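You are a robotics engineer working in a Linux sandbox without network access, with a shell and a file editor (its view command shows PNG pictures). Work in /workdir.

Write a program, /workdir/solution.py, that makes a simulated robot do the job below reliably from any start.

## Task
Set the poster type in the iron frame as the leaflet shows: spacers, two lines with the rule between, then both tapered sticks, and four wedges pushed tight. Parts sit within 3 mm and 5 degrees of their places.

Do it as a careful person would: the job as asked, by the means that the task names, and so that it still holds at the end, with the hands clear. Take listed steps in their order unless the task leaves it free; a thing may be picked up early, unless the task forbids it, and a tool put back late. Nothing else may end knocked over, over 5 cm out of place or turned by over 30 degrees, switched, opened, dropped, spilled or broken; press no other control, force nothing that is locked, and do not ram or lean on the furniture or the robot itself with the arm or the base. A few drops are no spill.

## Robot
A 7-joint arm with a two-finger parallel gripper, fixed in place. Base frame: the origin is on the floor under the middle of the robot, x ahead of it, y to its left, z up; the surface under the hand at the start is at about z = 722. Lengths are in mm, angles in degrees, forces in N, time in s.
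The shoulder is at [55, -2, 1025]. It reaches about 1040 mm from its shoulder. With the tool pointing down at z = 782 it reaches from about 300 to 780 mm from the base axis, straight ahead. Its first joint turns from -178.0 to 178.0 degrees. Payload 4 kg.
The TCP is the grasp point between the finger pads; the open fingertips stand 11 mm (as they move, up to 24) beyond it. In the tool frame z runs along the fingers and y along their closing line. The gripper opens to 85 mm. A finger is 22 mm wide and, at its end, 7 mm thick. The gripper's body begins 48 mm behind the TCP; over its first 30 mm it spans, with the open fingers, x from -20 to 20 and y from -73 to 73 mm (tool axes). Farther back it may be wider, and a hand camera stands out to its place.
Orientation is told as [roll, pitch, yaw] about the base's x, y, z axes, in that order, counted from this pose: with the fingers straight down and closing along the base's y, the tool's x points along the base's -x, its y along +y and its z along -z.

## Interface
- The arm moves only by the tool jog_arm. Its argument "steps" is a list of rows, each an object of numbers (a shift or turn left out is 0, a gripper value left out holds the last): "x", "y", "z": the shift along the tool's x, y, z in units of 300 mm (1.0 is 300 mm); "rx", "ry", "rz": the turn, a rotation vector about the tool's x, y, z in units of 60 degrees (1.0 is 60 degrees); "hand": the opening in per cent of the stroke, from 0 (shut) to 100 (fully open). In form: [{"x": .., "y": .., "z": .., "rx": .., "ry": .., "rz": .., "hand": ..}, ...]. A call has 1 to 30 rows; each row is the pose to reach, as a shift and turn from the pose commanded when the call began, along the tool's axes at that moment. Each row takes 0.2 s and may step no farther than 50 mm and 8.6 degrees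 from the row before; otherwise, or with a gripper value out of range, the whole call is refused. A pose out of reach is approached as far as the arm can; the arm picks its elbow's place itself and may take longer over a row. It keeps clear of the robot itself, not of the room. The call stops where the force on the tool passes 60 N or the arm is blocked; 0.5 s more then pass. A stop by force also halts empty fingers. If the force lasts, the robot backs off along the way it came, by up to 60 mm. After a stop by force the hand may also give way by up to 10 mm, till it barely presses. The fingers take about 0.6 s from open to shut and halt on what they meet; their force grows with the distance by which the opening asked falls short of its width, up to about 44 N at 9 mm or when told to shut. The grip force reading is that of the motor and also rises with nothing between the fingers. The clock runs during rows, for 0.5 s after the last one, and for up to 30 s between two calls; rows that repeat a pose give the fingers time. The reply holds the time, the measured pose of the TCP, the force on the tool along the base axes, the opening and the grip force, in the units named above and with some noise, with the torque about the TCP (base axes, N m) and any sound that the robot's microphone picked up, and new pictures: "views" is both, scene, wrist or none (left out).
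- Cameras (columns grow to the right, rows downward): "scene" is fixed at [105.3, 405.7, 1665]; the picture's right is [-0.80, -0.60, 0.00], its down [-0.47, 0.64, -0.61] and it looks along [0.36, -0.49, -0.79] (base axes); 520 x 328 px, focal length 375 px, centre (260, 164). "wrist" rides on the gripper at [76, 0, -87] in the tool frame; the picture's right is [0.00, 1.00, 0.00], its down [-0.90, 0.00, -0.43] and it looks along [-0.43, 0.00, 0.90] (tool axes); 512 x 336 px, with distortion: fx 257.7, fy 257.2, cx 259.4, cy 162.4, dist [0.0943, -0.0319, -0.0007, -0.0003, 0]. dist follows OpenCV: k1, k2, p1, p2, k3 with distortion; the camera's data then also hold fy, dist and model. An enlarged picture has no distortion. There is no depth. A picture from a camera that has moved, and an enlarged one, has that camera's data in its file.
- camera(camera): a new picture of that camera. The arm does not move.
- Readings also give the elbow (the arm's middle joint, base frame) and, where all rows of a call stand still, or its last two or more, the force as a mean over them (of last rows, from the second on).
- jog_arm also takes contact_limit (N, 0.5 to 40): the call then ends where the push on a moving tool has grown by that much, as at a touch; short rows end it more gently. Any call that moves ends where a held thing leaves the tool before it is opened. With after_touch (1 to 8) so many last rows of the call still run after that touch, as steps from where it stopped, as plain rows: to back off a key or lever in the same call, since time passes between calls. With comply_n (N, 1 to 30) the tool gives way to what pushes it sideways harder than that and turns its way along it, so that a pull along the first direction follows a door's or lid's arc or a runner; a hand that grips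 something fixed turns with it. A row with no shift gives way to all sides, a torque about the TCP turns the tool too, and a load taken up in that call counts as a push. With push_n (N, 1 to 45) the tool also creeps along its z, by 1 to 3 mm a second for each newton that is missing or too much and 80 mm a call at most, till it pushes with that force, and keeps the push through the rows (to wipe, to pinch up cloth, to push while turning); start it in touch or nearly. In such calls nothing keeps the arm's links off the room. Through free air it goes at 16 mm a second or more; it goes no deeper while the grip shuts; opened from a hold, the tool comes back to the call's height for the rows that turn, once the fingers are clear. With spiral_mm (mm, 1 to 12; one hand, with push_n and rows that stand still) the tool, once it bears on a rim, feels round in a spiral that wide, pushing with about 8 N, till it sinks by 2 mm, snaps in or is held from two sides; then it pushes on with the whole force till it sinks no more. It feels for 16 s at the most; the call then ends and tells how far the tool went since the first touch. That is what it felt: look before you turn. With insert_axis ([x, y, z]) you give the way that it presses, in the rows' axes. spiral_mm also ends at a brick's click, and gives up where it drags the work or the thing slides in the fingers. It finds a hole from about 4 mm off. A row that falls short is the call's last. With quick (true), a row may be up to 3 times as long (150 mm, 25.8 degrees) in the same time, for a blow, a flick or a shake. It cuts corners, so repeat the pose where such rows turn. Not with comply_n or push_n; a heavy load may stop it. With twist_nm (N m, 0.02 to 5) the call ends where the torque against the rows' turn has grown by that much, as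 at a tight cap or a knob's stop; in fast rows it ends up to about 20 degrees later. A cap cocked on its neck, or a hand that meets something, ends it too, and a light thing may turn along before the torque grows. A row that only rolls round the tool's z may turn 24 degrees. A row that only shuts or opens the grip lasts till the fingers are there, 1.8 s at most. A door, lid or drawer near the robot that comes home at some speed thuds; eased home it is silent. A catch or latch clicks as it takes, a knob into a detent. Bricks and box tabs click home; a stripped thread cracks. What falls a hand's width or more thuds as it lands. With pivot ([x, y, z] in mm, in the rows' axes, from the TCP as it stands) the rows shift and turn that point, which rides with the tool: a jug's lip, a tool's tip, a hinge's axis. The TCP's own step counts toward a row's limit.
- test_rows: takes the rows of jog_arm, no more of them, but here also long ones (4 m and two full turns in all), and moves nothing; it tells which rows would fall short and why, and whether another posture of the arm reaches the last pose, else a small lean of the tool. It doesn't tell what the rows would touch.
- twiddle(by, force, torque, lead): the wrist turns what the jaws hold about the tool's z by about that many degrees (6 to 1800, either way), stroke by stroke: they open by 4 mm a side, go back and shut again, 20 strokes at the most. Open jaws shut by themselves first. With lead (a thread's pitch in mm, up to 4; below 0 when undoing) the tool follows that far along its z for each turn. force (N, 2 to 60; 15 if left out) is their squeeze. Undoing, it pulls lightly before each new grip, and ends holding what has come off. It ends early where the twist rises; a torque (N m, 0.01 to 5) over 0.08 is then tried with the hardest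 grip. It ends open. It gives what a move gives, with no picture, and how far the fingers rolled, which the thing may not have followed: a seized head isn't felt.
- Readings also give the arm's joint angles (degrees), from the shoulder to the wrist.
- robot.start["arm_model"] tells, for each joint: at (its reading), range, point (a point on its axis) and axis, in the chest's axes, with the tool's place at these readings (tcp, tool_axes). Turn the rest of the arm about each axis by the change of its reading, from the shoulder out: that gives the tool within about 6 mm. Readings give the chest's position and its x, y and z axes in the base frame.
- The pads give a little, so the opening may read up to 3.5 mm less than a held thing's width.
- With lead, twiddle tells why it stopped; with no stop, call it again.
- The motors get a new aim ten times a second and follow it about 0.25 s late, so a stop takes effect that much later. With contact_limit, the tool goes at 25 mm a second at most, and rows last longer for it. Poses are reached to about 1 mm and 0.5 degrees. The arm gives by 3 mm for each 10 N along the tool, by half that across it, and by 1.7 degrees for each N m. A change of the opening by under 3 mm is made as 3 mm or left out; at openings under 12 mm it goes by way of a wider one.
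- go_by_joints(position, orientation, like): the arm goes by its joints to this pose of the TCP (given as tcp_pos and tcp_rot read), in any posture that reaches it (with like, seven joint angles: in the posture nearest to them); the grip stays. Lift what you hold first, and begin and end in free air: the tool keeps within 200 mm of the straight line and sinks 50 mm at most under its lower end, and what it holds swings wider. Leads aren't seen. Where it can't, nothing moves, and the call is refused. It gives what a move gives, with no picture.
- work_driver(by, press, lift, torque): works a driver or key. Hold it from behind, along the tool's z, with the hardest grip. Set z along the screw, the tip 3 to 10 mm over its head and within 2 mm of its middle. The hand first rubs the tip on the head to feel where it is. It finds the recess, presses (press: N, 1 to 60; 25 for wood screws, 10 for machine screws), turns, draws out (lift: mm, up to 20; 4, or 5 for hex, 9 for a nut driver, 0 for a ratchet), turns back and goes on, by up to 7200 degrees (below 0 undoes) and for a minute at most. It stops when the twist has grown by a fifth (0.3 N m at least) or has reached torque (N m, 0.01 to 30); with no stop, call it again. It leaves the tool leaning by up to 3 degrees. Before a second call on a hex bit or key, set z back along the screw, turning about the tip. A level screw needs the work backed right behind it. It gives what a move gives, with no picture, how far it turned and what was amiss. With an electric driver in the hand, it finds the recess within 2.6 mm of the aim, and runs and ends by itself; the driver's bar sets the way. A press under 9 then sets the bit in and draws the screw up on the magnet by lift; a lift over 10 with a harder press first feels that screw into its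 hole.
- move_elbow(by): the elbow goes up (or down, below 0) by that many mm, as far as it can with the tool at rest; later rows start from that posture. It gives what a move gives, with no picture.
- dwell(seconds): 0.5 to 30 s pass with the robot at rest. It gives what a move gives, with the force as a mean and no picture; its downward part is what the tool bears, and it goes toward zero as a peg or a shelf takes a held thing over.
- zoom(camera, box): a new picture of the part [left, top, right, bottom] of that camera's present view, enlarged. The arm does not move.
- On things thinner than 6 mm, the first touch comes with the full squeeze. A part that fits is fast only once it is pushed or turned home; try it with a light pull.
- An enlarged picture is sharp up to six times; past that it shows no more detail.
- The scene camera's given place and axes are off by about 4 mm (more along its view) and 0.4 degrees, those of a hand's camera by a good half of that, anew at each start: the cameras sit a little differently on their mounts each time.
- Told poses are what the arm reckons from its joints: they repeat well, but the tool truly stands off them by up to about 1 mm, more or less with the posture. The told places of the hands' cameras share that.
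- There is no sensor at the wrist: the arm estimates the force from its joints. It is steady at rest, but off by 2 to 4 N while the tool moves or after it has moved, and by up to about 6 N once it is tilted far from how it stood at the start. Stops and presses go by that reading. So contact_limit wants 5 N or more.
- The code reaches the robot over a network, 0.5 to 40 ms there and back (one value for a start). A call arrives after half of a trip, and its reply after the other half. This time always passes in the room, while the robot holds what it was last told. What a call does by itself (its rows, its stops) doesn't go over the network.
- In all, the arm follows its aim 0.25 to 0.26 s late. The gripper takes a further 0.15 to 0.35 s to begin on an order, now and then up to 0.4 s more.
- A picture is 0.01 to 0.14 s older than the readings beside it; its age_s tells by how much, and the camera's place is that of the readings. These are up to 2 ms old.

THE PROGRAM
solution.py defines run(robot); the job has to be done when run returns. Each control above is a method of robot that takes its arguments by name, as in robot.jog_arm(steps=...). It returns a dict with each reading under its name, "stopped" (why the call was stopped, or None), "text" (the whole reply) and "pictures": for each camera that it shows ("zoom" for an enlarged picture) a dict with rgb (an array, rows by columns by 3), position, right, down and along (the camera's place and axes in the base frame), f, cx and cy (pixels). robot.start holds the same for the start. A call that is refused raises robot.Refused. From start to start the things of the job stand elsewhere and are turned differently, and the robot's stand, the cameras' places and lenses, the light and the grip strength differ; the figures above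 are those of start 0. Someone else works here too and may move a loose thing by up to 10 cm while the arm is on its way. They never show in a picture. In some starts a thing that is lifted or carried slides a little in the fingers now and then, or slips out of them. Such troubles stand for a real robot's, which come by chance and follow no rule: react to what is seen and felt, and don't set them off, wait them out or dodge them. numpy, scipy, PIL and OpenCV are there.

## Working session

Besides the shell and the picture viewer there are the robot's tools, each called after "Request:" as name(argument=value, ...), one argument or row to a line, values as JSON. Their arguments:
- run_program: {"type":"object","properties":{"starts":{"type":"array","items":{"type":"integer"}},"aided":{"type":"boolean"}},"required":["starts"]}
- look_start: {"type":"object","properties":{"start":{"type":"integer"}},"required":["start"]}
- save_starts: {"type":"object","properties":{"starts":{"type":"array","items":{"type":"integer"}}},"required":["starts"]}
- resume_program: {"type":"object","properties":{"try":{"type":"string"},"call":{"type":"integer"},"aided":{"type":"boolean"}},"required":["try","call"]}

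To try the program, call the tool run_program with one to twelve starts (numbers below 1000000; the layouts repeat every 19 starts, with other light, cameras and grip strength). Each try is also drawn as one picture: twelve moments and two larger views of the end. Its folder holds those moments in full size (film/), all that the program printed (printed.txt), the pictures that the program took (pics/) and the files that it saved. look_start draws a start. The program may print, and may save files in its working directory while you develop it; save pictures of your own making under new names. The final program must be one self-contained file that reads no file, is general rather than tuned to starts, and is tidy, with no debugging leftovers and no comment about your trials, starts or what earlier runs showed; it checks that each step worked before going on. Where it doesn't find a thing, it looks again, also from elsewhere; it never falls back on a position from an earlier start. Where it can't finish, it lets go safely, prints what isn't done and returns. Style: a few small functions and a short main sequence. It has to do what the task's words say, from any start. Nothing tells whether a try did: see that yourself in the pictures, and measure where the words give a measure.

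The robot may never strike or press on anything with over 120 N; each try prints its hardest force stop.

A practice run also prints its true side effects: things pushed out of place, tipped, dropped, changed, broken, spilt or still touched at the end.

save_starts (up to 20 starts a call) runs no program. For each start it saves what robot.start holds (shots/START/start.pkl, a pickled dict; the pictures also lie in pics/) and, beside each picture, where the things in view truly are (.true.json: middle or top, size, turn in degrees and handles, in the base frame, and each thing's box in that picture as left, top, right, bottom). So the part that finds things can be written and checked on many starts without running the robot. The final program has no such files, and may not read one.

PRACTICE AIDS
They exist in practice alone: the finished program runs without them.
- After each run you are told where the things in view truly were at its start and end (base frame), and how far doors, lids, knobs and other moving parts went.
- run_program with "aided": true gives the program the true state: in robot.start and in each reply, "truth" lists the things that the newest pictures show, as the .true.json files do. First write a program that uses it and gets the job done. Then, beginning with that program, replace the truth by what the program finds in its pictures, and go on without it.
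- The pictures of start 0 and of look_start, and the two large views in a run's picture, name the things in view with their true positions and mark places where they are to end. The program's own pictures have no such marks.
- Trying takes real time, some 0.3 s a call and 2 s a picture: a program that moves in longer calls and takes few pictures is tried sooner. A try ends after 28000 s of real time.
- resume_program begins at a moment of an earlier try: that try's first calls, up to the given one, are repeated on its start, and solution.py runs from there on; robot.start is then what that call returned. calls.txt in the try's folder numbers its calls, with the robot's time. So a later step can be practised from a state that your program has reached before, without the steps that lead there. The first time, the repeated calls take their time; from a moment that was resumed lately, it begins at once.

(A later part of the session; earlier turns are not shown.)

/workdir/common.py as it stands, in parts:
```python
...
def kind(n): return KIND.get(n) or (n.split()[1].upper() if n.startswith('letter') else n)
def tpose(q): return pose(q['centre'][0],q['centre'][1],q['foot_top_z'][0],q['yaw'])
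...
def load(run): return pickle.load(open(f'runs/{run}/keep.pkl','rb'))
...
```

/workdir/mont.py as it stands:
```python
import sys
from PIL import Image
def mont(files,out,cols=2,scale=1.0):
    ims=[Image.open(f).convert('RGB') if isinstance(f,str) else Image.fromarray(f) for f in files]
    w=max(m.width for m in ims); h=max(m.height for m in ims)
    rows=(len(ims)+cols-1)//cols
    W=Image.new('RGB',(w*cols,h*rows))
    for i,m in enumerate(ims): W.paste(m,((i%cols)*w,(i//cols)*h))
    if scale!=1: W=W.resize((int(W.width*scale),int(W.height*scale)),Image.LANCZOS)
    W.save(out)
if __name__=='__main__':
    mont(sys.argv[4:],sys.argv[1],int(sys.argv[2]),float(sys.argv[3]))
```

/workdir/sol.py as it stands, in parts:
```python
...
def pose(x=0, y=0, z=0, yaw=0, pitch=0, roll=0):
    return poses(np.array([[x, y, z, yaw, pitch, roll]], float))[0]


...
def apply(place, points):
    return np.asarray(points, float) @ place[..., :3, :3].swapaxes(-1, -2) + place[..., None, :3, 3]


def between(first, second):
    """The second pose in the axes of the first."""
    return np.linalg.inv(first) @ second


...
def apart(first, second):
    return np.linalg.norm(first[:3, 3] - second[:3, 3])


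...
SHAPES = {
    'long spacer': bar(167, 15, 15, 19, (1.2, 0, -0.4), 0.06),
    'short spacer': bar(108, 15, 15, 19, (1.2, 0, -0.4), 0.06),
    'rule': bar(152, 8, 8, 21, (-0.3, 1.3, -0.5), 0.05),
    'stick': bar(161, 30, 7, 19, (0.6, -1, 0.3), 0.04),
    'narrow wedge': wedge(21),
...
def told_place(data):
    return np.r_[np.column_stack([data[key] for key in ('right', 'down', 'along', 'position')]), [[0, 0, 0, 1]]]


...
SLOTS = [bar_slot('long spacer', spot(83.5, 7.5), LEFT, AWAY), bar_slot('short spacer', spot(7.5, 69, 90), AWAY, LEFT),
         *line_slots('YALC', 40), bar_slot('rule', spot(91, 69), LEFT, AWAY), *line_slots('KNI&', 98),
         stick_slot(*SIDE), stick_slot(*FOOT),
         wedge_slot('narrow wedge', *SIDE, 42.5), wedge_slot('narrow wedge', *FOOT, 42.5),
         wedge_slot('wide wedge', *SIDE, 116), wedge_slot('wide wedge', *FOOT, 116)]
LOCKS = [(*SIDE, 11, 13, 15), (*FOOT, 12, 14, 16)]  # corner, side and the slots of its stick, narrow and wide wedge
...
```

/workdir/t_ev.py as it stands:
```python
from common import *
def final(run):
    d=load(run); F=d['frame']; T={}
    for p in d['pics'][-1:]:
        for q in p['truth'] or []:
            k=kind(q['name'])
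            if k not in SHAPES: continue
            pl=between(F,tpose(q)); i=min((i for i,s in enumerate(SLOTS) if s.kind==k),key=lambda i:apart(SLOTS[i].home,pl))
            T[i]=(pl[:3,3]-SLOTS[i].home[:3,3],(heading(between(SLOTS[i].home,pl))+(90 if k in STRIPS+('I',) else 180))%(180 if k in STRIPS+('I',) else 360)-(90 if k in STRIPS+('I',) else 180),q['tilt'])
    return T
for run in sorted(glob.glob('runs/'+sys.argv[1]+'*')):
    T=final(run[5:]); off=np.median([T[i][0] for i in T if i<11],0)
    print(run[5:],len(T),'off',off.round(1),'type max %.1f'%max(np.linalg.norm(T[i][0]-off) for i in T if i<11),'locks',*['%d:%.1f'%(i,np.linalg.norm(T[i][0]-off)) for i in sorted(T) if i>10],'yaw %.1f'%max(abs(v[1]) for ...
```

View /workdir/v/a.png

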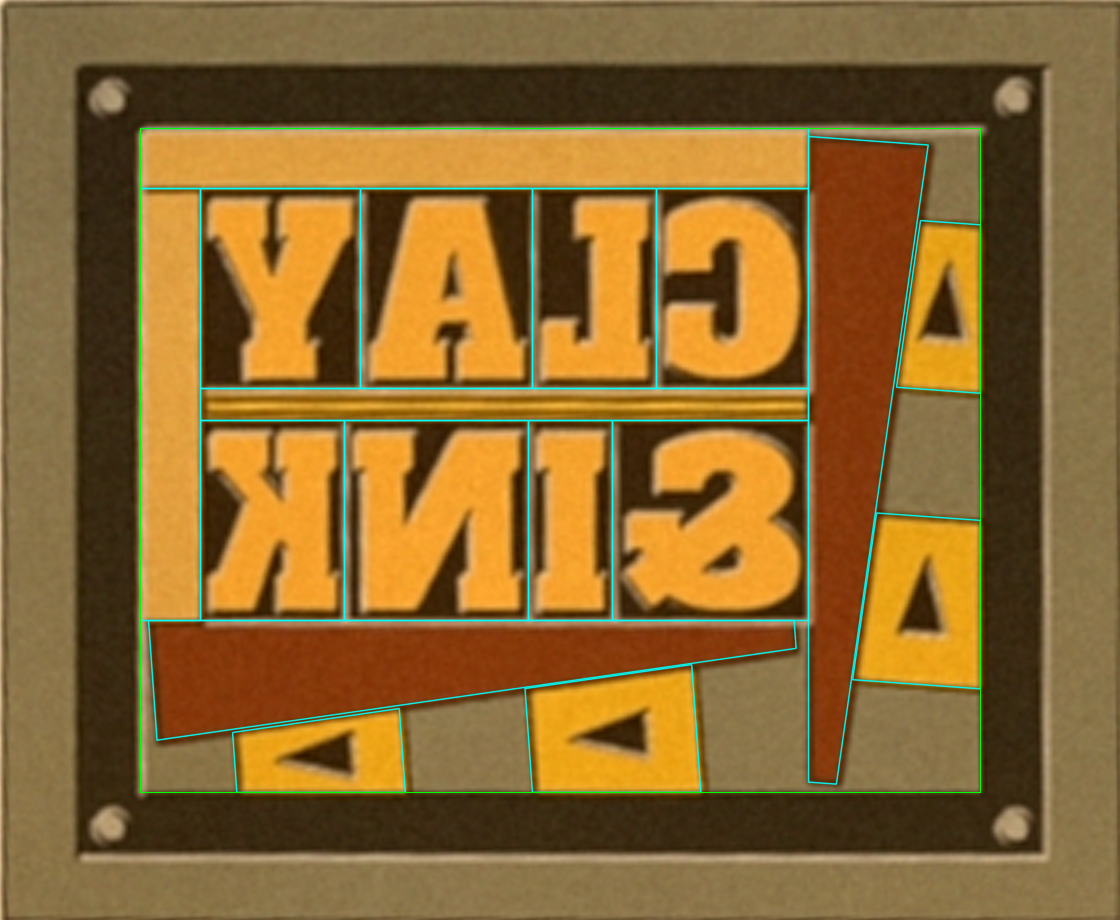

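```bash
cd /workdir && ls runs | sed 's/_start.*//' | uniq -c | tr '\n' ' '; echo; grep -l -i "click" runs/*/log.txt runs/*/printed.txt runs/*/calls.txt | head; python t_ev.py 020; awk '/> lock_up/,0' runs/020_start124/log.txt | grep -v "pic " | cut -c1-170 | grep -v miss | head -120
```

```text
      1 002       1 003       1 004       1 005       1 006       1 007      12 009       1 010       1 011       1 012       4 013       1 014       1 015       1 016      12 017       6 018       6 019      12 020 
020_start124 16 off [ 0.3  0.1 -0.1] type max 0.7 locks 11:2.0 12:0.5 14:1.8 15:1.1 16:1.7 yaw 0.1 tilt 0
020_start125 16 off [-0.4  0.2  0.5] type max 0.7 locks 11:1.5 12:0.8 13:0.7 15:1.3 16:1.9 yaw 0.2 tilt 1
020_start126 16 off [-0.2  0.3  0.3] type max 0.7 locks 11:1.8 12:2.0 13:1.1 15:1.0 16:0.9 yaw 0.1 tilt 2
020_start127 16 off [0.5 0.6 0.4] type max 0.8 locks 11:2.1 12:1.1 13:0.2 15:1.1 16:1.8 yaw 0.1 tilt 2
020_start128 16 off [-0.4  0.2  0.1] type max 0.8 locks 11:2.5 12:1.2 13:0.4 15:1.3 16:1.3 yaw 0.2 tilt 1
020_start129 16 off [-0.5 -0.1  0.2] type max 0.5 locks 11:0.7 12:1.2 13:2.6 15:1.5 16:1.6 yaw 0.1 tilt 2
020_start130 16 off [ 0.5 -0.1 -0.1] type max 0.7 locks 11:1.9 12:1.6 13:0.7 15:0.5 16:1.1 yaw 0.1 tilt 1
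020_start131 16 off [ 0.  -0.3  0.3] type max 0.7 locks 11:0.6 12:0.7 14:1.4 15:2.1 16:2.0 yaw 0.1 tilt 1
020_start132 16 off [0.2 0.3 0.3] type max 0.7 locks 11:1.9 12:0.7 14:2.4 15:1.0 16:1.8 yaw 0.1 tilt 0
020_start133 16 off [-0.1 -1.1  0. ] type max 1.1 locks 11:0.6 12:17.4 14:2.0 15:2.1 16:1.1 yaw 1.1 tilt 5
020_start134 16 off [ 0.2 -0.6 -0.1] type max 0.7 locks 11:1.6 12:0.7 13:0.6 15:1.2 16:2.0 yaw 0.1 tilt 1
020_start135 16 off [-0.5  0.5  0.4] type max 0.7 locks 11:1.2 12:1.2 14:0.5 15:1.2 16:1.4 yaw 0.1 tilt 0
> lock_up 
  > tighten  [[-166.  -461.  -746.1  -45.     0.     0. ],1,11,13,15] 2.20
    > bites
      > inspect  [-102.4 -489.3 -636.1  -45.     0.     0. ] [11,13,15]
        #689 t=1246 jog_5  [ 86.6  16.2 109.1 -90.    0.   -0.3] F [-1.85, 0.52, 0.44] w 84.7 0.1 j3 -21.1 j7 8.3 e 1312 
      < inspect 
    < bites [-2.1 -0.2 -1.6]
    > pinch
      #691 t=1250 jog_14  [  96.8   47.    72.2 -179.9   -0.2    0.2] F [-1.83, 1.38, 1.11] w 75.9 0.0 j3 1.1 j7 -69.0 e 1283 
      #692 t=1251 jog_3  [  96.    47.3   45.1 -179.9    0.    -0.2] F [-1.82, 1.17, 0.27] w 75.9 0.0 j3 1.3 j7 -69.0 e 1273 
      #693 t=1253 jog_7 6 [  96.4   48.3   32.4 -179.9    0.    -0.2] F [-1.97, 0.36, 0.75] w 75.9 0.1 j3 1.3 j7 -68.9 e 1266 
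      #694 t=1254 jog_2  [  95.7   47.6   32.5 -179.9    0.2    0.5] F [-2.0, 0.2, 0.3] w 75.9 0.0 j3 1.6 j7 -69.3 e 1264 
      #695 t=1255 jog_1  [ 95.9  47.5  32.8 179.6   0.2   0.6] F [-1.68, 0.92, 1.49] w 60.5 12.8 j3 1.7 j7 -69.7 e 1264 
      #696 t=1261 jog_1  [ 95.7  47.5  33.1 179.4   0.2   0.6] F [-2.28, 0.89, 3.93] w 59.5 16.6 j3 1.8 j7 -69.9 e 1263 
      #697 t=1262 jog_3  [ 95.9  47.5  32.  179.9   0.2   0.6] F [-1.03, 0.75, 1.35] w 68.2 0.0 j3 1.7 j7 -69.4 e 1264 
      #698 t=1264 jog_4  [ 95.9  46.9  72.1 179.9   0.3   0.4] F [-1.0, 0.33, -0.02] w 68.2 0.2 j3 1.8 j7 -69.4 e 1284 
  < tighten False
  > tighten  [[-197.2 -663.2 -746.1   45.     0.     0. ],-1,12,14,16] 2.20
    > bites
      > inspect  [-133.6 -634.9 -636.1   45.     0.     0. ] [12,14,16]
        #699 t=1267 jog_12  [ 32.2  -6.5  90.4 -94.3  -0.3   0. ] F [-0.6, 2.1, 0.5] w 85.0 0.1 j3 -19.7 j7 -1.9 e 1327 
        #700 t=1270 jog_15  [-38.7 -64.6 109.5  -0.3  -0.1   0.3] F [-0.78, 1.02, 0.33] w 85.0 0.0 j3 -45.9 j7 67.3 e 1341 
      < inspect 
    < bites [-2.  -0.3 -0.1]
    > pinch
      #702 t=1272 move0  [-38.7 -64.6 109.6  -0.3  -0.1   0.3] F [-1.4, 1.1, 0.2] w 85.0 0.1 j3 -12.5 j7 90.3 e 1375  out of reach, approached as far as the arm can=row 1
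      #703 t=1276 jog_14  [-69.2 -74.4  72.3 -90.   -0.1  -0.1] F [-2.07, 1.05, 0.57] w 75.2 0.0 j3 11.9 j7 15.1 e 1366 
      #704 t=1277 jog_3  [-69.1 -74.3  45.2 -90.   -0.1  -0.1] F [-0.94, 0.5, 0.75] w 75.2 0.0 j3 10.8 j7 15.7 e 1353 
      #705 t=1278 jog_2  [-69.1 -74.2  45.2 -90.   -0.1  -0.1] F [-0.8, 0.1, 1.2] w 75.2 0.0 j3 10.8 j7 15.7 e 1353 
      #706 t=1280 jog_7 6 [-70.1 -74.7  31.8 -90.    0.3   0.2] F [-1.7, 0.27, 1.8] w 75.2 0.0 j3 10.5 j7 15.7 e 1347 
      #707 t=1280 jog_2  [-69.5 -74.4  32.5 -89.5  -0.1  -0.1] F [-2.2, 1.5, 0.6] w 75.2 0.0 j3 11.5 j7 17.6 e 1346 
      #708 t=1282 jog_1  [-70.2 -74.3  33.1 -89.4  -0.1  -0.1] F [-2.34, 2.0, 1.73] w 59.8 9.7 j3 11.4 j7 17.6 e 1346 
      #709 t=1283 jog_3  [-69.6 -74.6  32.4 -89.9  -0.1  -0.1] F [-1.84, 1.19, 1.38] w 68.2 0.1 j3 11.5 j7 17.3 e 1346 
      #710 t=1284 jog_4  [-69.3 -74.4  72.1 -89.9  -0.1  -0.1] F [-1.79, -0.07, -0.12] w 68.2 0.0 j3 12.7 j7 15.9 e 1365 
  < tighten False
  > tighten  [[-166.  -461.  -746.1  -45.     0.     0. ],1,11,13,15] 2.04
    > bites
      > inspect  [-102.4 -489.3 -636.1  -45.     0.     0. ] [11,13,15]
        #711 t=1286 jog_7  [ 85.9  16.4 110.3 -89.8  -0.1  -0. ] F [-2.33, 1.02, 0.28] w 85.0 0.0 j3 13.6 j7 28.2 e 1319 
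      < inspect 
    < bites [ 0.8  0.7 -1.5]
    > pinch
      #713 t=1290 jog_15  [ 96.9  47.7  72.1 180.    0.1   0. ] F [-1.57, 0.08, 0.99] w 75.2 0.0 j3 34.1 j7 -50.7 e 1263 
      #714 t=1291 move0  [ 96.7  47.8  72.2 180.    0.1   0. ] F [-1.5, 0.1, 0.2] w 75.2 0.0 j3 18.5 j7 -59.2 e 1279  out of reach, approached as far as the arm can=row 1
      #715 t=1292 jog_3  [ 96.2  47.1  45.  180.    0.1   0.1] F [-1.25, 0.92, 0.32] w 75.2 0.0 j3 18.0 j7 -58.8 e 1266 
      #716 t=1293 jog_2  [ 96.2  47.3  45.4 180.    0.1   0. ] F [-1.1, 0.9, 1.1] w 75.2 0.1 j3 18.0 j7 -58.8 e 1266 
      #717 t=1295 jog_7 6 [ 95.9  48.1  31.7 180.    0.1   0. ] F [-1.61, 0.23, 1.65] w 75.2 0.1 j3 17.8 j7 -58.7 e 1260 
      #718 t=1296 jog_2  [ 96.8  47.7  32.9 180.   -0.3  -0.3] F [-1.5, 0.7, 1.0] w 75.2 0.0 j3 17.5 j7 -58.2 e 1261 
      #719 t=1298 jog_1  [ 96.8  47.6  32.9 179.7  -0.3  -0.1] F [-1.59, 0.54, 2.04] w 59.8 9.9 j3 17.6 j7 -58.5 e 1261 
      #720 t=1299 jog_3  [  96.7   47.4   32.6 -179.8   -0.3   -0.1] F [-1.46, 0.58, 1.03] w 69.3 0.1 j3 17.5 j7 -58.1 e 1262 
      #721 t=1301 jog_4  [  97.    47.1   71.8 -179.8   -0.3   -0.2] F [-1.2, 1.24, -0.09] w 69.3 0.1 j3 18.1 j7 -58.8 e 1280 
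  < tighten False
  > tighten  [[-197.2 -663.2 -746.1   45.     0.     0. ],-1,12,14,16] 2.04
    > bites
      > inspect  [-133.6 -634.9 -636.1   45.     0.     0. ] [12,14,16]
        #722 t=1304 jog_12  [ 32.1  -6.2  90.4 -94.2   0.1  -0.1] F [-0.4, 2.3, 0.6] w 85.0 0.1 j3 -3.9 j7 8.9 e 1336 
        #723 t=1307 jog_15  [-38.6 -64.9 110.1  -0.1  -0.2   0.2] F [-1.06, 0.9, -0.01] w 85.0 0.1 j3 -30.3 j7 78.2 e 1364 
      < inspect 
    < bites [ 0.5  1.1 -1.2]
    > pinch
      #725 t=1308 move0  [-38.6 -64.9 109.9  -0.1  -0.2   0.1] F [-2.5, 1.0, -0.1] w 85.0 0.1 j3 -24.6 j7 82.1 e 1368  out of reach, approached as far as the arm can=row 
      #726 t=1312 jog_14  [-69.8 -74.2  71.7 -89.7  -0.1  -0.4] F [-0.85, -0.18, 0.93] w 75.2 0.0 j3 1.0 j7 7.1 e 1367 
      #727 t=1313 jog_3  [-69.3 -74.9  45.9 -90.2   0.1   0.3] F [-1.02, -0.05, -0.18] w 75.2 0.2 j3 1.5 j7 6.0 e 1354 
      #728 t=1314 jog_2  [-69.4 -73.2  44.8 -90.2  -0.3   0. ] F [-0.8, -0.2, -0.1] w 75.2 0.0 j3 1.3 j7 6.3 e 1353 
      #729 t=1316 jog_7 6 [-70.  -74.5  32.  -89.8   0.   -0.1] F [-0.87, 0.84, 0.48] w 75.2 0.1 j3 0.9 j7 6.7 e 1347 
      #730 t=1316 jog_2  [-69.  -74.9  31.9 -89.8   0.   -0.1] F [-1.6, 1.2, 0.8] w 75.2 0.0 j3 0.9 j7 6.8 e 1348 
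      #731 t=1318 jog_1  [-70.1 -75.1  32.4 -89.5   0.   -0.2] F [-2.2, 1.94, 0.95] w 59.5 8.6 j3 0.8 j7 7.0 e 1348 
      #732 t=1319 jog_3  [-68.8 -74.7  32.7 -90.    0.   -0.2] F [-1.83, 1.98, 0.67] w 68.9 0.1 j3 0.9 j7 6.8 e 1347 
      #733 t=1320 jog_4  [-69.3 -75.1  71.9 -90.    0.   -0.2] F [-1.95, 1.49, 0.7] w 68.9 0.0 j3 0.9 j7 6.5 e 1368 
  < tighten False
  > tighten  [[-166.  -461.  -746.1  -45.     0.     0. ],1,11,13,15] 1.89
    > bites
      > inspect  [-102.4 -489.3 -636.1  -45.     0.     0. ] [11,13,15]
        #734 t=1322 jog_7  [ 87.3  15.6 110.7 -90.2   0.1   0. ] F [-1.65, 1.12, 0.5] w 84.7 0.0 j3 0.4 j7 20.5 e 1322 
      < inspect 
    < bites [ 0.9  0.7 -1.6]
    > pinch
      #736 t=1326 jog_14  [  95.9   47.6   71.8 -179.8    0.3    0. ] F [-1.41, 0.85, 0.46] w 75.9 0.0 j3 23.1 j7 -56.6 e 1276 
      #737 t=1327 jog_3  [  96.1   48.3   45.  -179.7    0.3    0. ] F [-1.64, 0.76, 0.53] w 75.9 0.0 j3 22.4 j7 -56.1 e 1263 
      #738 t=1328 jog_2  [ 96.4  47.   45.  179.7  -0.4   0.1] F [-2.5, 0.6, 0.3] w 75.9 0.1 j3 22.2 j7 -56.1 e 1264 
      #739 t=1330 jog_7 6 [ 96.5  47.6  32.7 179.8  -0.1  -0.3] F [-1.87, 0.43, 1.49] w 75.9 0.1 j3 21.9 j7 -55.8 e 1258 
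      #740 t=1331 jog_2  [  96.4   47.6   32.7 -179.7    0.3    0. ] F [-1.9, 0.9, 1.1] w 75.9 0.0 j3 22.1 j7 -55.8 e 1258 
      #741 t=1332 jog_1  [  96.4   47.6   32.8 -179.9    0.3    0. ] F [-1.91, 0.86, 1.12] w 60.5 9.6 j3 22.1 j7 -56.0 e 1258 
      #742 t=1338 jog_1  [ 96.3  47.7  33.2 179.9   0.3   0.2] F [-2.21, 0.88, 3.26] w 58.8 17.4 j3 22.3 j7 -56.3 e 1258 
      #743 t=1339 jog_3  [  96.3   47.7   32.2 -179.6    0.3    0.2] F [-1.48, 0.73, 1.46] w 68.9 0.1 j3 22.1 j7 -55.9 e 1257 
      #744 t=1340 jog_4  [  96.6   47.7   72.  -179.6    0.4    0.2] F [-1.61, 1.44, -0.05] w 68.9 0.1 j3 22.8 j7 -56.7 e 1276 
  < tighten False
  > tighten  [[-197.2 -663.2 -746.1   45.     0.     0. ],-1,12,14,16] 1.89
    > bites
      > inspect  [-133.6 -634.9 -636.1   45.     0.     0. ] [12,14,16]
        #745 t=1343 jog_12  [ 32.1  -7.3  90.5 -93.8   0.    0.2] F [-0.7, 1.3, -0.3] w 84.7 0.0 j3 1.9 j7 12.8 e 1336 
        #746 t=1346 jog_15  [-39.  -63.4 110.5  -0.4   0.1  -0. ] F [-0.39, 1.38, 0.12] w 84.7 0.0 j3 -25.0 j7 82.0 e 1367 
      < inspect 
    < bites [-0.   1.5 -0.7]
    > pinch
      #748 t=1350 jog_14  [-68.7 -74.2  72.3 -89.9  -0.2  -0.3] F [-0.37, 1.08, 0.96] w 75.9 0.1 j3 0.8 j7 6.8 e 1366 
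      #749 t=1351 jog_3  [-69.9 -74.9  44.6 -89.8   0.2   0. ] F [-1.65, 0.84, 0.13] w 75.9 0.1 j3 0.8 j7 6.4 e 1355 
      #750 t=1352 jog_2  [-69.1 -74.   45.1 -90.3   0.    0.4] F [-1.8, 0.5, 1.5] w 75.9 0.1 j3 1.4 j7 5.6 e 1353 
      #751 t=1354 jog_7 6 [-70.3 -74.1  32.4 -89.8   0.1   0. ] F [-2.25, 0.53, 1.62] w 75.9 0.0 j3 0.8 j7 6.3 e 1348 
      #752 t=1355 jog_2  [-68.9 -74.4  32.6 -90.2  -0.2  -0.2] F [-1.1, 0.8, 0.8] w 75.9 0.1 j3 0.7 j7 6.4 e 1347 
      #753 t=1357 jog_1  [-70.1 -74.4  33.2 -89.7  -0.2  -0.3] F [-3.05, 2.01, 2.35] w 59.5 10.0 j3 0.5 j7 6.7 e 1347 
      #754 t=1358 jog_3  [-69.4 -75.1  32.  -90.1  -0.2  -0.3] F [-2.26, 1.75, 1.84] w 69.3 0.1 j3 0.7 j7 6.4 e 1347 
      #755 t=1360 jog_4  [-68.9 -74.6  72.6 -90.1  -0.2  -0.3] F [-1.43, 0.53, 0.07] w 69.3 0.0 j3 0.6 j7 6.2 e 1368 
  < tighten False
  > tighten  [[-166.  -461.  -746.1  -45.     0.     0. ],1,11,13,15] 1.73
    > bites
      > inspect  [-102.4 -489.3 -636.1  -45.     0.     0. ] [11,13,15]
        #756 t=1362 jog_7  [ 86.9  15.9 109.7 -90.1   0.3   0.1] F [-1.76, 0.76, 0.41] w 85.0 0.1 j3 1.8 j7 21.3 e 1323 
      < inspect 
    < bites [ 1.4  1.1 -1.5]
    > drive  15
      #758 t=1365 jog_15  [ 91.4 -36.3  72.6 176.    0.    0.3] F [-1.94, 0.73, 0.3] w 52.1 0.1 j3 24.6 j7 -54.0 e 1324 
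      #759 t=1366 jog_3  [ 91.5 -37.2  48.2 176.1  -0.1   0.3] F [-1.84, 1.36, 0.56] w 52.1 0.0 j3 23.6 j7 -53.2 e 1313 
      #760 t=1367 jog_2  [ 92.1 -36.3  48.6 176.1   0.2  -0.1] F [-1.8, 0.7, -0.1] w 52.1 0.2 j3 23.6 j7 -53.1 e 1314 
      #761 t=1369 jog_7 6 [ 90.5 -36.5  34.8 175.7  -0.1  -0.3] F [-1.94, 1.03, 1.78] w 52.1 0.0 j3 22.8 j7 -52.7 e 1306 
      #762 t=1370 jog_2  [ 92.2 -36.2  35.8 175.7  -0.1  -0.3] F [-1.9, 1.0, 0.2] w 52.1 0.0 j3 22.9 j7 -52.6 e 1307 
      #763 t=1372 jog_3  [ 92.3 -36.   36.  175.7  -0.2  -0.3] F [-2.2, 0.85, 1.37] w 42.0 35.0 j3 22.8 j7 -52.6 e 1307 
      #764 t=1373 jog_2  [ 92.6 -34.9  36.  175.8  -0.2  -0.3] F [-3.1, 0.2, 3.1] w 42.0 34.4 j3 22.8 j7 -52.7 e 1307 
      #765 t=1374 jog_2  [ 92.4 -33.9  36.2 175.9  -0.2   0.1] F [-6.2, -1.0, 4.1] w 42.0 34.5 j3 23.0 j7 -52.9 e 1305 
      #766 t=1376 jog_3  [ 92.4 -33.9  36.2 175.9  -0.2   0.1] F [-2.86, 1.0, -0.25] w 52.1 0.0 j3 22.9 j7 -52.9 e 1305 
```

```bash
cd /workdir && ls runs/006_start0/pics/*.png | tr '\n' ' '; python - <<'EOF'
import cv2,glob,numpy as np
fs=sorted(glob.glob('runs/006_start0/pics/*zoom.png'))+['runs/006_start0/pics/001_wrist.png','runs/006_start0/pics/005_wrist.png']
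ims=[cv2.resize(cv2.imread(f),(512,333))[::-1,::-1] for f in fs][:9]
while len(ims)%3: ims.append(ims[0]*0)
cv2.imwrite('v/a.png',np.vstack([np.hstack(ims[i:i+3]) for i in range(0,len(ims),3)]))
EOF
```

```text
runs/006_start0/pics/000_scene.png runs/006_start0/pics/000_wrist.png runs/006_start0/pics/001_scene.png runs/006_start0/pics/001_wrist.png runs/006_start0/pics/002_zoom.png runs/006_start0/pics/003_zoom.png runs/006_start0/pics/004_zoom.png runs/006_start0/pics/005_scene.png runs/006_start0/pics/005_wrist.png runs/006_start0/pics/006_zoom.png runs/006_start0/pics/007_zoom.png runs/006_start0/pics/008_zoom.png runs/006_start0/pics/009_zoom.png runs/006_start0/pics/010_zoom.png runs/006_start0/pics/011_zoom.png runs/006_start0/pics/012_scene.png runs/006_start0/pics/012_wrist.png runs/006_start0/pics/013_zoom.png runs/006_start0/pics/014_zoom.png runs/006_start0/pics/015_zoom.png runs/006_start0/pics/016_zoom.png runs/006_start0/pics/017_zoom.png runs/006_start0/pics/018_zoom.png runs/006_start0/pics/019_scene.png runs/006_start0/pics/019_wrist.png runs/006_start0/pics/020_zoom.png runs/006_start0/pics/021_zoom.png runs/006_start0/pics/022_zoom.png runs/006_start0/pics/023_zoom.png runs/006_start0/pics/024_zoom.png runs/006_start0/pics/025_zoom.png runs/006_start0/pics/026_scene.png runs/006_start0/pics/026_wrist.png runs/006_start0/pics/027_zoom.png runs/006_start0/pics/028_zoom.png runs/006_start0/pics/029_zoom.png runs/006_start0/pics/030_zoom.png runs/006_start0/pics/031_zoom.png runs/006_start0/pics/032_zoom.png 
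```

View /workdir/v/a.png

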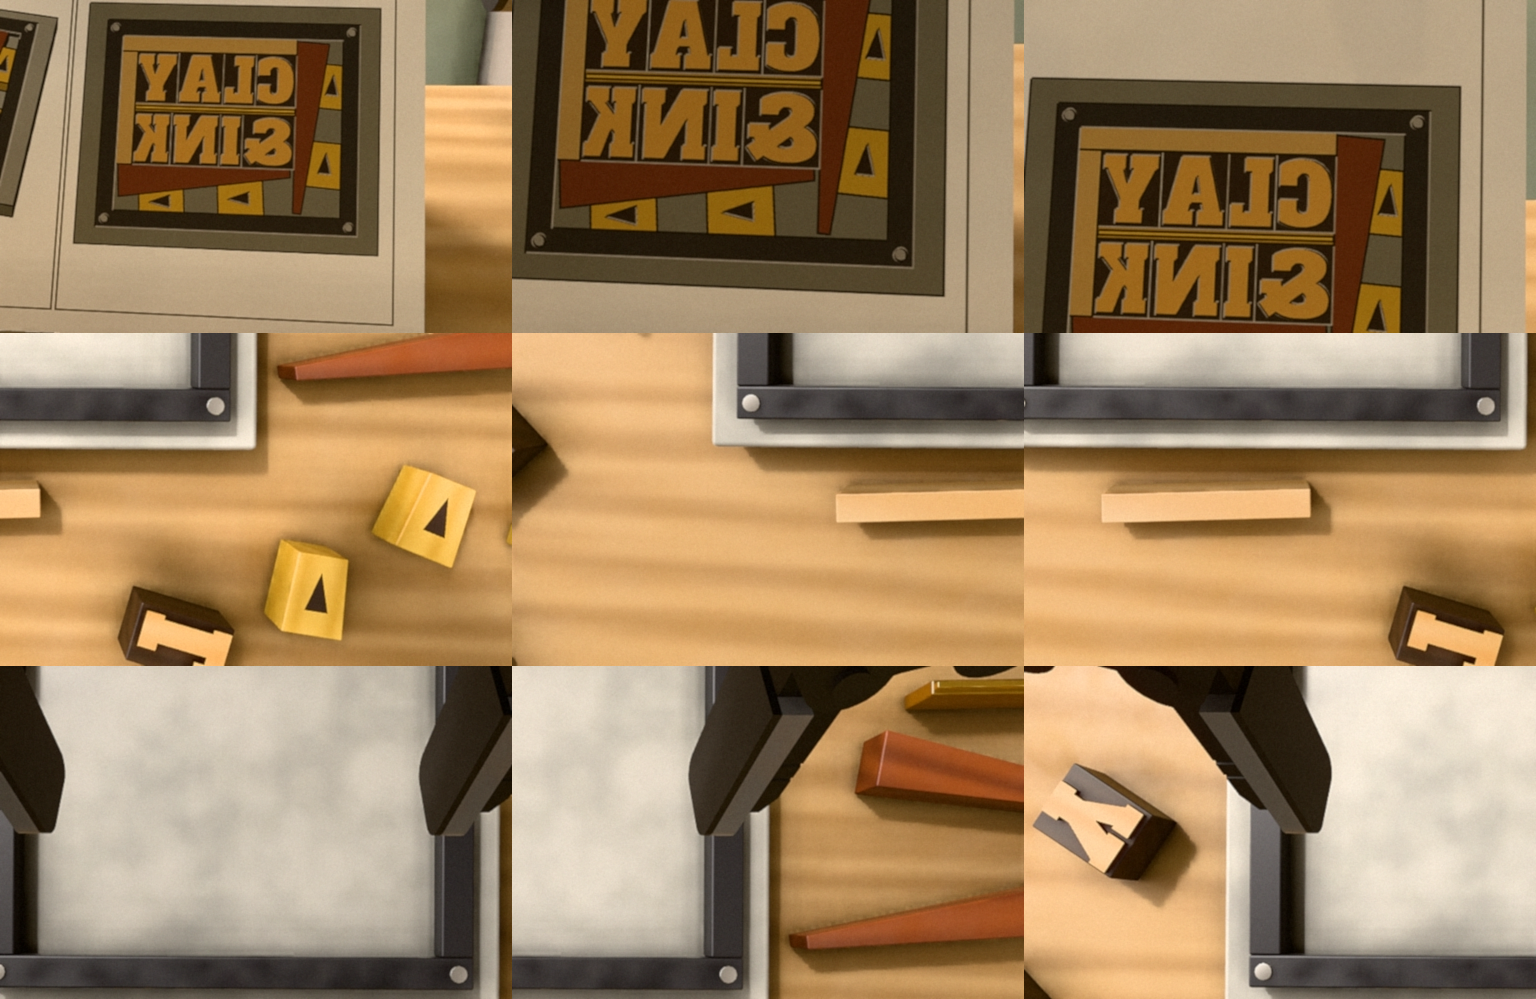

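```bash
cd /workdir && cat > t_leaf3.py <<'EOF'
from common import *
import json
from scipy.ndimage import map_coordinates
P={}
for n in (2,3,4):
    j=json.load(open('runs/006_start0/pics/%03d_zoom.json'%n)); P[n]=(cv2.imread('runs/006_start0/pics/%03d_zoom.png'%n)[...,::-1].astype('f4'),j)
    print({k:j[k] for k in ('f','cx','cy','position','along')})
def ray(n,u): j=P[n][1]; return np.array([(u[0]+.5-j['cx'])/j['f'],(u[1]+.5-j['cy'])/j['f']])
def pix(n,r): j=P[n][1]; return np.stack([r[...,0]*j['f']+j['cx']-.5,r[...,1]*j['f']+j['cy']-.5],-1)
pts=[ray(2,u) for u in [(163.66,105.29),(408.19,114.86),(160.2,300.19),(395.93,305.62)]]
H=cv2.getPerspectiveTransform(np.float32([(113,-91),(-113,-91),(113,91),(-113,91)]),np.float32(pts))
def col(n,xy):
    r=cv2.perspectiveTransform(np.float64(xy).reshape(-1,1,2),H)[:,0]; u=pix(n,r)
    ok=(u>0).all() and (u<[511,332]).all()
    return np.stack([map_coordinates(P[n][0][...,c],u[:,::-1].T,order=1) for c in range(3)],-1) if ok else None
def edge(n,place,x,ys):
    t=np.arange(-2.0,2.01,.05) ; out=[]
    prof=[col(n,apply(place,np.c_[x+t,0*t+y,0*t])[:,:2]) for y in ys]
    if any(p is None for p in prof): return None
    p=np.mean(prof,0); a,b=p[:8].mean(0),p[-8:].mean(0); s=(p-a)@(b-a)/((b-a)@(b-a))
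    return round(float(t[np.argmax(s>.5)]),2)
for i in [0,2,5,7,10]+list(range(11,17)):
    s=SLOTS[i]; o=SHAPES[s.kind].outline; L=o[:,0].max()
    print(i,s.kind,[(n,edge(n,s.home,-L,np.linspace(-.5,.5,7)*abs(o[0,1])),edge(n,s.home,L,np.linspace(-.5,.5,7)*abs(o[1,1]))) for n in (2,3,4)])
for yaw,d in ((0,105),(180,105),(90,83),(270,83)):
    for y in (-72,-45,0,45,72): print(yaw,y,[edge(n,pose(yaw=yaw),d,np.linspace(-2,2,5)+y) for n in (2,3,4)],end='; ')
    print()
EOF
python t_leaf3.py
```

```text
{'f': 684.4, 'cx': 264.6, 'cy': 217.0, 'position': [545.3, -375.2, 864.0], 'along': [0.924, -0.0026, -0.3823]}
{'f': 1011.8, 'cx': 272.9, 'cy': 243.8, 'position': [545.3, -375.2, 864.0], 'along': [0.924, -0.0026, -0.3823]}
{'f': 1010.8, 'cx': 272.7, 'cy': 87.7, 'position': [545.2, -375.2, 864.0], 'along': [0.924, -0.0026, -0.3823]}
0 long spacer [(2, -0.5, -0.2), (3, None, None), (4, -0.35, -0.3)]
2 Y [(2, 0.0, -1.4), (3, -0.1, -1.15), (4, 0.0, -1.15)]
5 C [(2, -1.0, -0.8), (3, -0.85, -0.65), (4, -0.8, -0.65)]
7 K [(2, 0.05, -1.4), (3, -0.05, -1.15), (4, 0.0, -1.15)]
10 & [(2, -1.1, -0.85), (3, -0.9, -0.7), (4, -0.85, -0.65)]
11 stick [(2, -0.9, 0.45), (3, None, 0.7), (4, -0.85, None)]
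12 stick [(2, -0.65, 1.1), (3, -0.6, 1.2), (4, None, 1.2)]
13 narrow wedge [(2, 0.5, -1.05), (3, 0.35, -1.15), (4, 0.25, -1.2)]
14 narrow wedge [(2, -0.05, -0.95), (3, -0.1, -1.3), (4, None, None)]
15 wide wedge [(2, 0.4, -1.05), (3, 0.35, -1.2), (4, None, -1.2)]
16 wide wedge [(2, 0.05, -1.0), (3, -0.05, -1.35), (4, None, None)]
0 -72 [-0.05, -0.1, None]; 0 -45 [-0.1, -0.25, None]; 0 0 [0.1, -0.05, 0.05]; 0 45 [-0.1, -0.2, -0.15]; 0 72 [0.1, None, 0.05]; 
180 -72 [0.6, None, 0.4]; 180 -45 [0.6, 0.5, 0.4]; 180 0 [0.5, 0.45, 0.4]; 180 45 [1.0, 0.8, 0.75]; 180 72 [0.9, 0.7, None]; 
90 -72 [1.1, None, 0.5]; 90 -45 [0.45, None, 0.2]; 90 0 [0.4, None, 0.2]; 90 45 [0.3, None, 0.2]; 90 72 [0.4, None, 0.1]; 
270 -72 [0.0, 0.0, None]; 270 -45 [0.05, -0.05, None]; 270 0 [0.0, 0.0, None]; 270 45 [-0.15, -0.15, None]; 270 72 [0.0, 0.0, None]; 
```

```bash
cd /workdir && cat > t_bite.py <<'EOF'
from common import *
import re
def tr(d,p):
    F=d['frame']; T={}
    for q in p['truth'] or []:
        k=kind(q['name'])
        if k not in SHAPES: continue
        pl=between(F,tpose(q)); i=min((i for i,s in enumerate(SLOTS) if s.kind==k),key=lambda i:apart(SLOTS[i].home,pl))
        T[i]=pl[:3,3]-SLOTS[i].home[:3,3]
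    return T
E=[]
for run in sorted(glob.glob('runs/'+sys.argv[1]+'*')):
    d=load(run[5:]); L=open(run+'/log.txt').read()
    T=tr(d,d['pics'][-1]); off=np.median([T[i] for i in T if i<11],0)
    out=[]
    for m in re.finditer(r'> inspect .*?\[(1[12]),1\d,1\d\]\n(?:.*\n)*?.*pic (\d+)\n(?:.*\n)*?.*< bites \[(.*)\]\n(.*)',L):
        s=int(m[1]); b=np.array(m[3].split(),float); T=tr(d,d['pics'][int(m[2])]); ax=LOCKS[s-11][0][:3,0]
        t=np.array([(T[i]-off)@ax*g if i in T else np.nan for i,g in ((s,1),(s+2,-1),(s+4,-1))])
        E.append(np.r_[s,b-t]); out.append((s,b,t.round(1),m[4].split()[1][:5]))
    if len(sys.argv)>2:
        print(run[5:],'off',off.round(1))
        for s in (11,12): print('   ',' | '.join('%s %s'%(str(b),a) for k,b,t,a in out if k==s),'TRUE',[t for k,b,t,a in out if k==s][-1:])
E=np.array(E)
for s in (11,12): e=E[E[:,0]==s][:,1:]; e=np.where(abs(e)>3,np.nan,e); print(s,len(e),np.nanmean(e,0),np.nanstd(e,0))
EOF
python t_bite.py 020 v
```

```text
020_start124 off [ 0.3  0.1 -0.1]
    [-2.1 -0.2 -1.6] pinch | [ 0.8  0.7 -1.5] pinch | [ 0.9  0.7 -1.6] pinch | [ 1.4  1.1 -1.5] drive | [1.  0.6 1.3] tight TRUE [array([1.9, nan, 0.9])]
    [-2.  -0.3 -0.1] pinch | [ 0.5  1.1 -1.2] pinch | [-0.   1.5 -0.7] pinch | [ 0.4  1.5 -0.9] drive | [0.3 1.3 1.3] tight TRUE [array([0.4, 1.8, 1.7])]
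020_start125 off [-0.4  0.2  0.5]
    [-1.6 -1.3 -0.2] pinch | [0.6 1.3 0.1] pinch | [ 1.5  0.5 -0.5] drive | [0.6 0.4 1.3] pinch | [1.4 1.2 1.4] tight | [1.5 0.7 1.3] tight TRUE [array([1.5, 0.7, 1.2])]
    [-2.5  0.8  0.7] pinch | [-0.3  1.6 -0.4] pinch | [ 0.1  1.7 -0.3] pinch | [-0.   1.3 -0.4] pinch | [ 0.6  2.3 -0.4] drive | [0.4 2.  2.1] tight TRUE [array([0.8, nan, 1.8])]
020_start126 off [-0.2  0.3  0.3]
    [-2.3 -0.  -0.5] pinch | [ 0.8  0.9 -1. ] pinch | [ 1.9  1.2 -1.4] drive | [1.8 1.1 1.1] tight TRUE [array([1.8, 1.1, 1. ])]
    [-2.4  0.7  0.9] pinch | [ 1.   1.  -0.9] pinch | [ 1.   1.5 -0.7] drive | [0.7 1.5 1.5] tight TRUE [array([1.9, nan, 0.9])]
020_start127 off [0.5 0.6 0.4]
    [-2.  -0.2  0.9] pinch | [-0.   1.2  0.1] pinch | [0.6 1.3 0.3] drive | [0.4 1.  1.3] pinch | [1.4 0.9 1.1] tight | [1.2 0.6 1. ] tight TRUE [array([2. , 0.2, 0.8])]
    [-2.  0.  0.] pinch | [-0.1  1.6 -0.5] pinch | [ 0.1  1.4 -0.7] pinch | [-0.1  1.4 -0.5] pinch | [ 0.3  1.5 -0.8] drive | [0.3 1.4 1.3] tight TRUE [array([1.1, nan, 1.8])]
020_start128 off [-0.4  0.2  0.1]
    [-2.1 -0.8 -0.6] pinch | [ 0.9  0.  -1. ] pinch | [ 1.4  0.7 -1.1] drive | [0.9 0.5 1.2] pinch | [1.2 1.  1.2] tight | [1.4 0.6 0.8] tight TRUE [array([2.5, 0.4, 1.1])]
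    [-2.3  0.6 -0.8] pinch | [ 0.1  1.6 -1.6] pinch | [ 0.2  1.6 -1.7] pinch | [-0.   1.4 -1.4] pinch | [ 0.5  1.5 -1.8] drive | [0.2 1.6 1.6] tight TRUE [array([1.1, nan, 1. ])]
020_start129 off [-0.5 -0.1  0.2]
    [-1.9  0.   0. ] pinch | [0.2 1.8 0.1] pinch | [0.2 1.8 0. ] drive | [-0.2  1.5  1.5] pinch | [0.8 2.1 1.4] tight | [0.5 2.1 1.6] tight TRUE [array([0.6, 2.5, 1. ])]
    [-2.2  0.  -0.7] pinch | [ 0.5  1.2 -1.5] pinch | [ 0.4  1.3 -1.5] pinch | [ 0.5  1.  -1.7] pinch | [ 0.7  1.6 -1.5] drive | [0.9 1.3 1.4] tight TRUE [array([1.2, nan, 1.5])]
020_start130 off [ 0.5 -0.1 -0.1]
    [-1.9 -7.  -0.5] pinch | [ 0.7 -3.9 -0.4] pinch | [ 1.6  0.5 -0.5] drive | [1.  0.3 1.6] pinch | [1.7 0.5 1.2] tight TRUE [array([1.9, 0.2, 0.1])]
    [-2.5  0.4 -0.4] pinch | [ 0.2  0.8 -0.8] pinch | [ 1.1  1.2 -1. ] drive | [0.5 0.9 1.1] pinch | [1.1 1.6 1.3] tight TRUE [array([1.5, nan, 0.6])]
020_start131 off [ 0.  -0.3  0.3]
    [-2.  -0.4 -1.1] pinch | [ 0.1  1.4 -1.4] pinch | [ 0.3  1.1 -1.4] pinch | [ 1.1  1.5 -1.5] drive | [0.6 1.2 1.6] tight TRUE [array([0.6, nan, 2.1])]
    [-2.3  0.2 -0.6] pinch | [ 0.3  2.4 -1.4] drive | [-0.   1.3 -1.2] pinch | [ 0.1  2.1 -1.2] drive | [-0.1  2.   2.1] tight TRUE [array([0.7, 1.4, 1.9])]
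020_start132 off [0.2 0.3 0.3]
    [-2.1 -0.7 -0.1] pinch | [ 0.4  1.2 -0.5] pinch | [ 0.9  1.4 -0.5] drive | [0.8 0.9 1.2] pinch | [1.3 1.  1.3] tight TRUE [array([1.8, nan, 1. ])]
    [-2.   0.5  0.4] pinch | [-0.1  1.9 -0.2] pinch | [ 0.5  1.5 -0.7] drive | [-0.2  1.5  1.6] pinch | [0.2 1.7 1.4] tight TRUE [array([0.5, 2.3, 1.6])]
020_start133 off [-0.1 -1.1  0. ]
    [-2.  -3.1 -0.1] pinch | [ 1.1  1.3 -0. ] drive | [1.4 0.7 1.4] pinch | [2.1 1.  0.9] tight | [1.8 1.1 1.3] tight | [1.6 1.2 1.3] tight TRUE [array([0.6, nan, 2. ])]
    [-2.9  0.5 -0.9] pinch | [ 1.4  0.5 -0.9] pinch | [ 1.8  0.6 -1. ] drive | [1.1 0.1 1.3] pinch | [1.1 0.4 1.7] pinch | [3.9 0.3 1.7] tight TRUE [array([-17.3,   0.5,   1. ])]
020_start134 off [ 0.2 -0.6 -0.1]
    [-1.9 -1.  -0.8] pinch | [ 0.6  0.6 -1.2] pinch | [ 0.8  0.5 -1.1] pinch | [ 1.4  0.9 -1.2] drive | [1.1 1.  1.4] tight TRUE [array([1.6, 0.6, 1. ])]
    [-2.1  0.6  0.9] pinch | [ 0.3  1.2 -0.4] pinch | [ 0.6  1.6 -0.3] drive | [0.4 1.5 1.8] tight | [0.5 1.5 1.7] tight TRUE [array([0.7, nan, 1.9])]
020_start135 off [-0.5  0.5  0.4]
    [-2.1 -1.1  0.7] pinch | [-0.1  1.   0.2] pinch | [0.5 1.3 0.2] pinch | [0.6 1.1 0.1] pinch | [ 1.   0.9 -0.1] drive | [0.9 0.6 1. ] tight | [0.5 0.7 1.3] pinch | [1.3 1.  1.3] tight TRUE [array([1.2, nan, 0.9])]
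    [-2.2 -0.5  0.2] pinch | [ 0.4  1.3 -0.8] pinch | [ 0.6  1.1 -0.9] pinch | [ 0.5  0.8 -0.8] pinch | [ 0.8  0.8 -1. ] pinch | [ 0.7  1.4 -0.8] drive | [0.5 1.  1.1] tight | [0.4 1.2 1.5] tight TRUE [array([1.1, 0.3, 1. ])]
11 67 [-0.28  0.17  0.04] [0.6  0.49 0.48]
12 67 [-0.7   0.14  0.35] [0.34 0.54 0.39]
```

```bash
cd /workdir && python - <<'EOF'
from common import *
d=load('020_start128')
for q in d['pics'][-1]['truth']: print({k:q[k] for k in q if k not in('box','boxes')})
EOF
```

```text
{'name': 'long spacer', 'centre': [544.0, 429.0, 756.0], 'size': [167.0, 15.0, 19.0], 'yaw': -45.0, 'tilt': 0, 'foot_top_z': [746.0, 765.0]}
{'name': 'short spacer', 'centre': [447.0, 439.0, 756.0], 'size': [108.0, 15.0, 19.0], 'yaw': -135.0, 'tilt': 0, 'foot_top_z': [746.0, 765.0]}
{'name': 'letter c block', 'centre': [566.0, 360.0, 758.0], 'size': [38.0, 50.0, 23.0], 'yaw': -45.0, 'tilt': 0, 'foot_top_z': [746.0, 769.0]}
{'name': 'letter l block', 'centre': [542.0, 385.0, 758.0], 'size': [31.0, 50.0, 23.0], 'yaw': -45.0, 'tilt': 0, 'foot_top_z': [746.0, 769.0]}
{'name': 'letter a block', 'centre': [516.0, 411.0, 758.0], 'size': [43.0, 50.0, 23.0], 'yaw': -45.0, 'tilt': 0, 'foot_top_z': [746.0, 769.0]}
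{'name': 'letter y block', 'centre': [486.0, 440.0, 758.0], 'size': [40.0, 50.0, 23.0], 'yaw': -45.0, 'tilt': 0, 'foot_top_z': [746.0, 769.0]}
{'name': 'ampersand block', 'centre': [521.0, 323.0, 758.0], 'size': [49.0, 50.0, 23.0], 'yaw': -45.0, 'tilt': 0, 'foot_top_z': [746.0, 769.0]}
{'name': 'letter i block', 'centre': [497.0, 348.0, 758.0], 'size': [21.0, 50.0, 23.0], 'yaw': -45.0, 'tilt': 0, 'foot_top_z': [746.0, 769.0]}
{'name': 'letter n block', 'centre': [473.0, 372.0, 758.0], 'size': [46.0, 50.0, 23.0], 'yaw': -45.0, 'tilt': 0, 'foot_top_z': [746.0, 769.0]}
{'name': 'letter k block', 'centre': [444.0, 401.0, 758.0], 'size': [36.0, 50.0, 23.0], 'yaw': -45.0, 'tilt': 0, 'foot_top_z': [746.0, 769.0]}
{'name': 'brass rule', 'centre': [506.0, 380.0, 758.0], 'size': [152.0, 8.0, 23.0], 'yaw': -45.0, 'tilt': 0, 'foot_top_z': [746.0, 769.0]}
{'name': 'tapered stick', 'centre': [456.0, 340.0, 756.0], 'size': [161.0, 30.0, 19.0], 'yaw': -41.0, 'tilt': 0, 'foot_top_z': [746.0, 765.0]}
{'name': 'tapered stick', 'centre': [554.0, 308.0, 756.0], 'size': [161.0, 30.0, 19.0], 'yaw': -139.0, 'tilt': 0, 'foot_top_z': [746.0, 765.0]}
{'name': 'wide wedge', 'centre': [465.0, 303.0, 756.0], 'size': [42.0, 32.0, 19.0], 'yaw': 139.0, 'tilt': 0, 'foot_top_z': [746.0, 765.0]}
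{'name': 'wide wedge', 'centre': [546.0, 272.0, 756.0], 'size': [42.0, 32.0, 19.0], 'yaw': 41.0, 'tilt': 0, 'foot_top_z': [746.0, 765.0]}
{'name': 'narrow wedge', 'centre': [601.0, 320.0, 756.0], 'size': [42.0, 21.0, 19.0], 'yaw': 41.0, 'tilt': 1, 'foot_top_z': [746.0, 766.0]}
```

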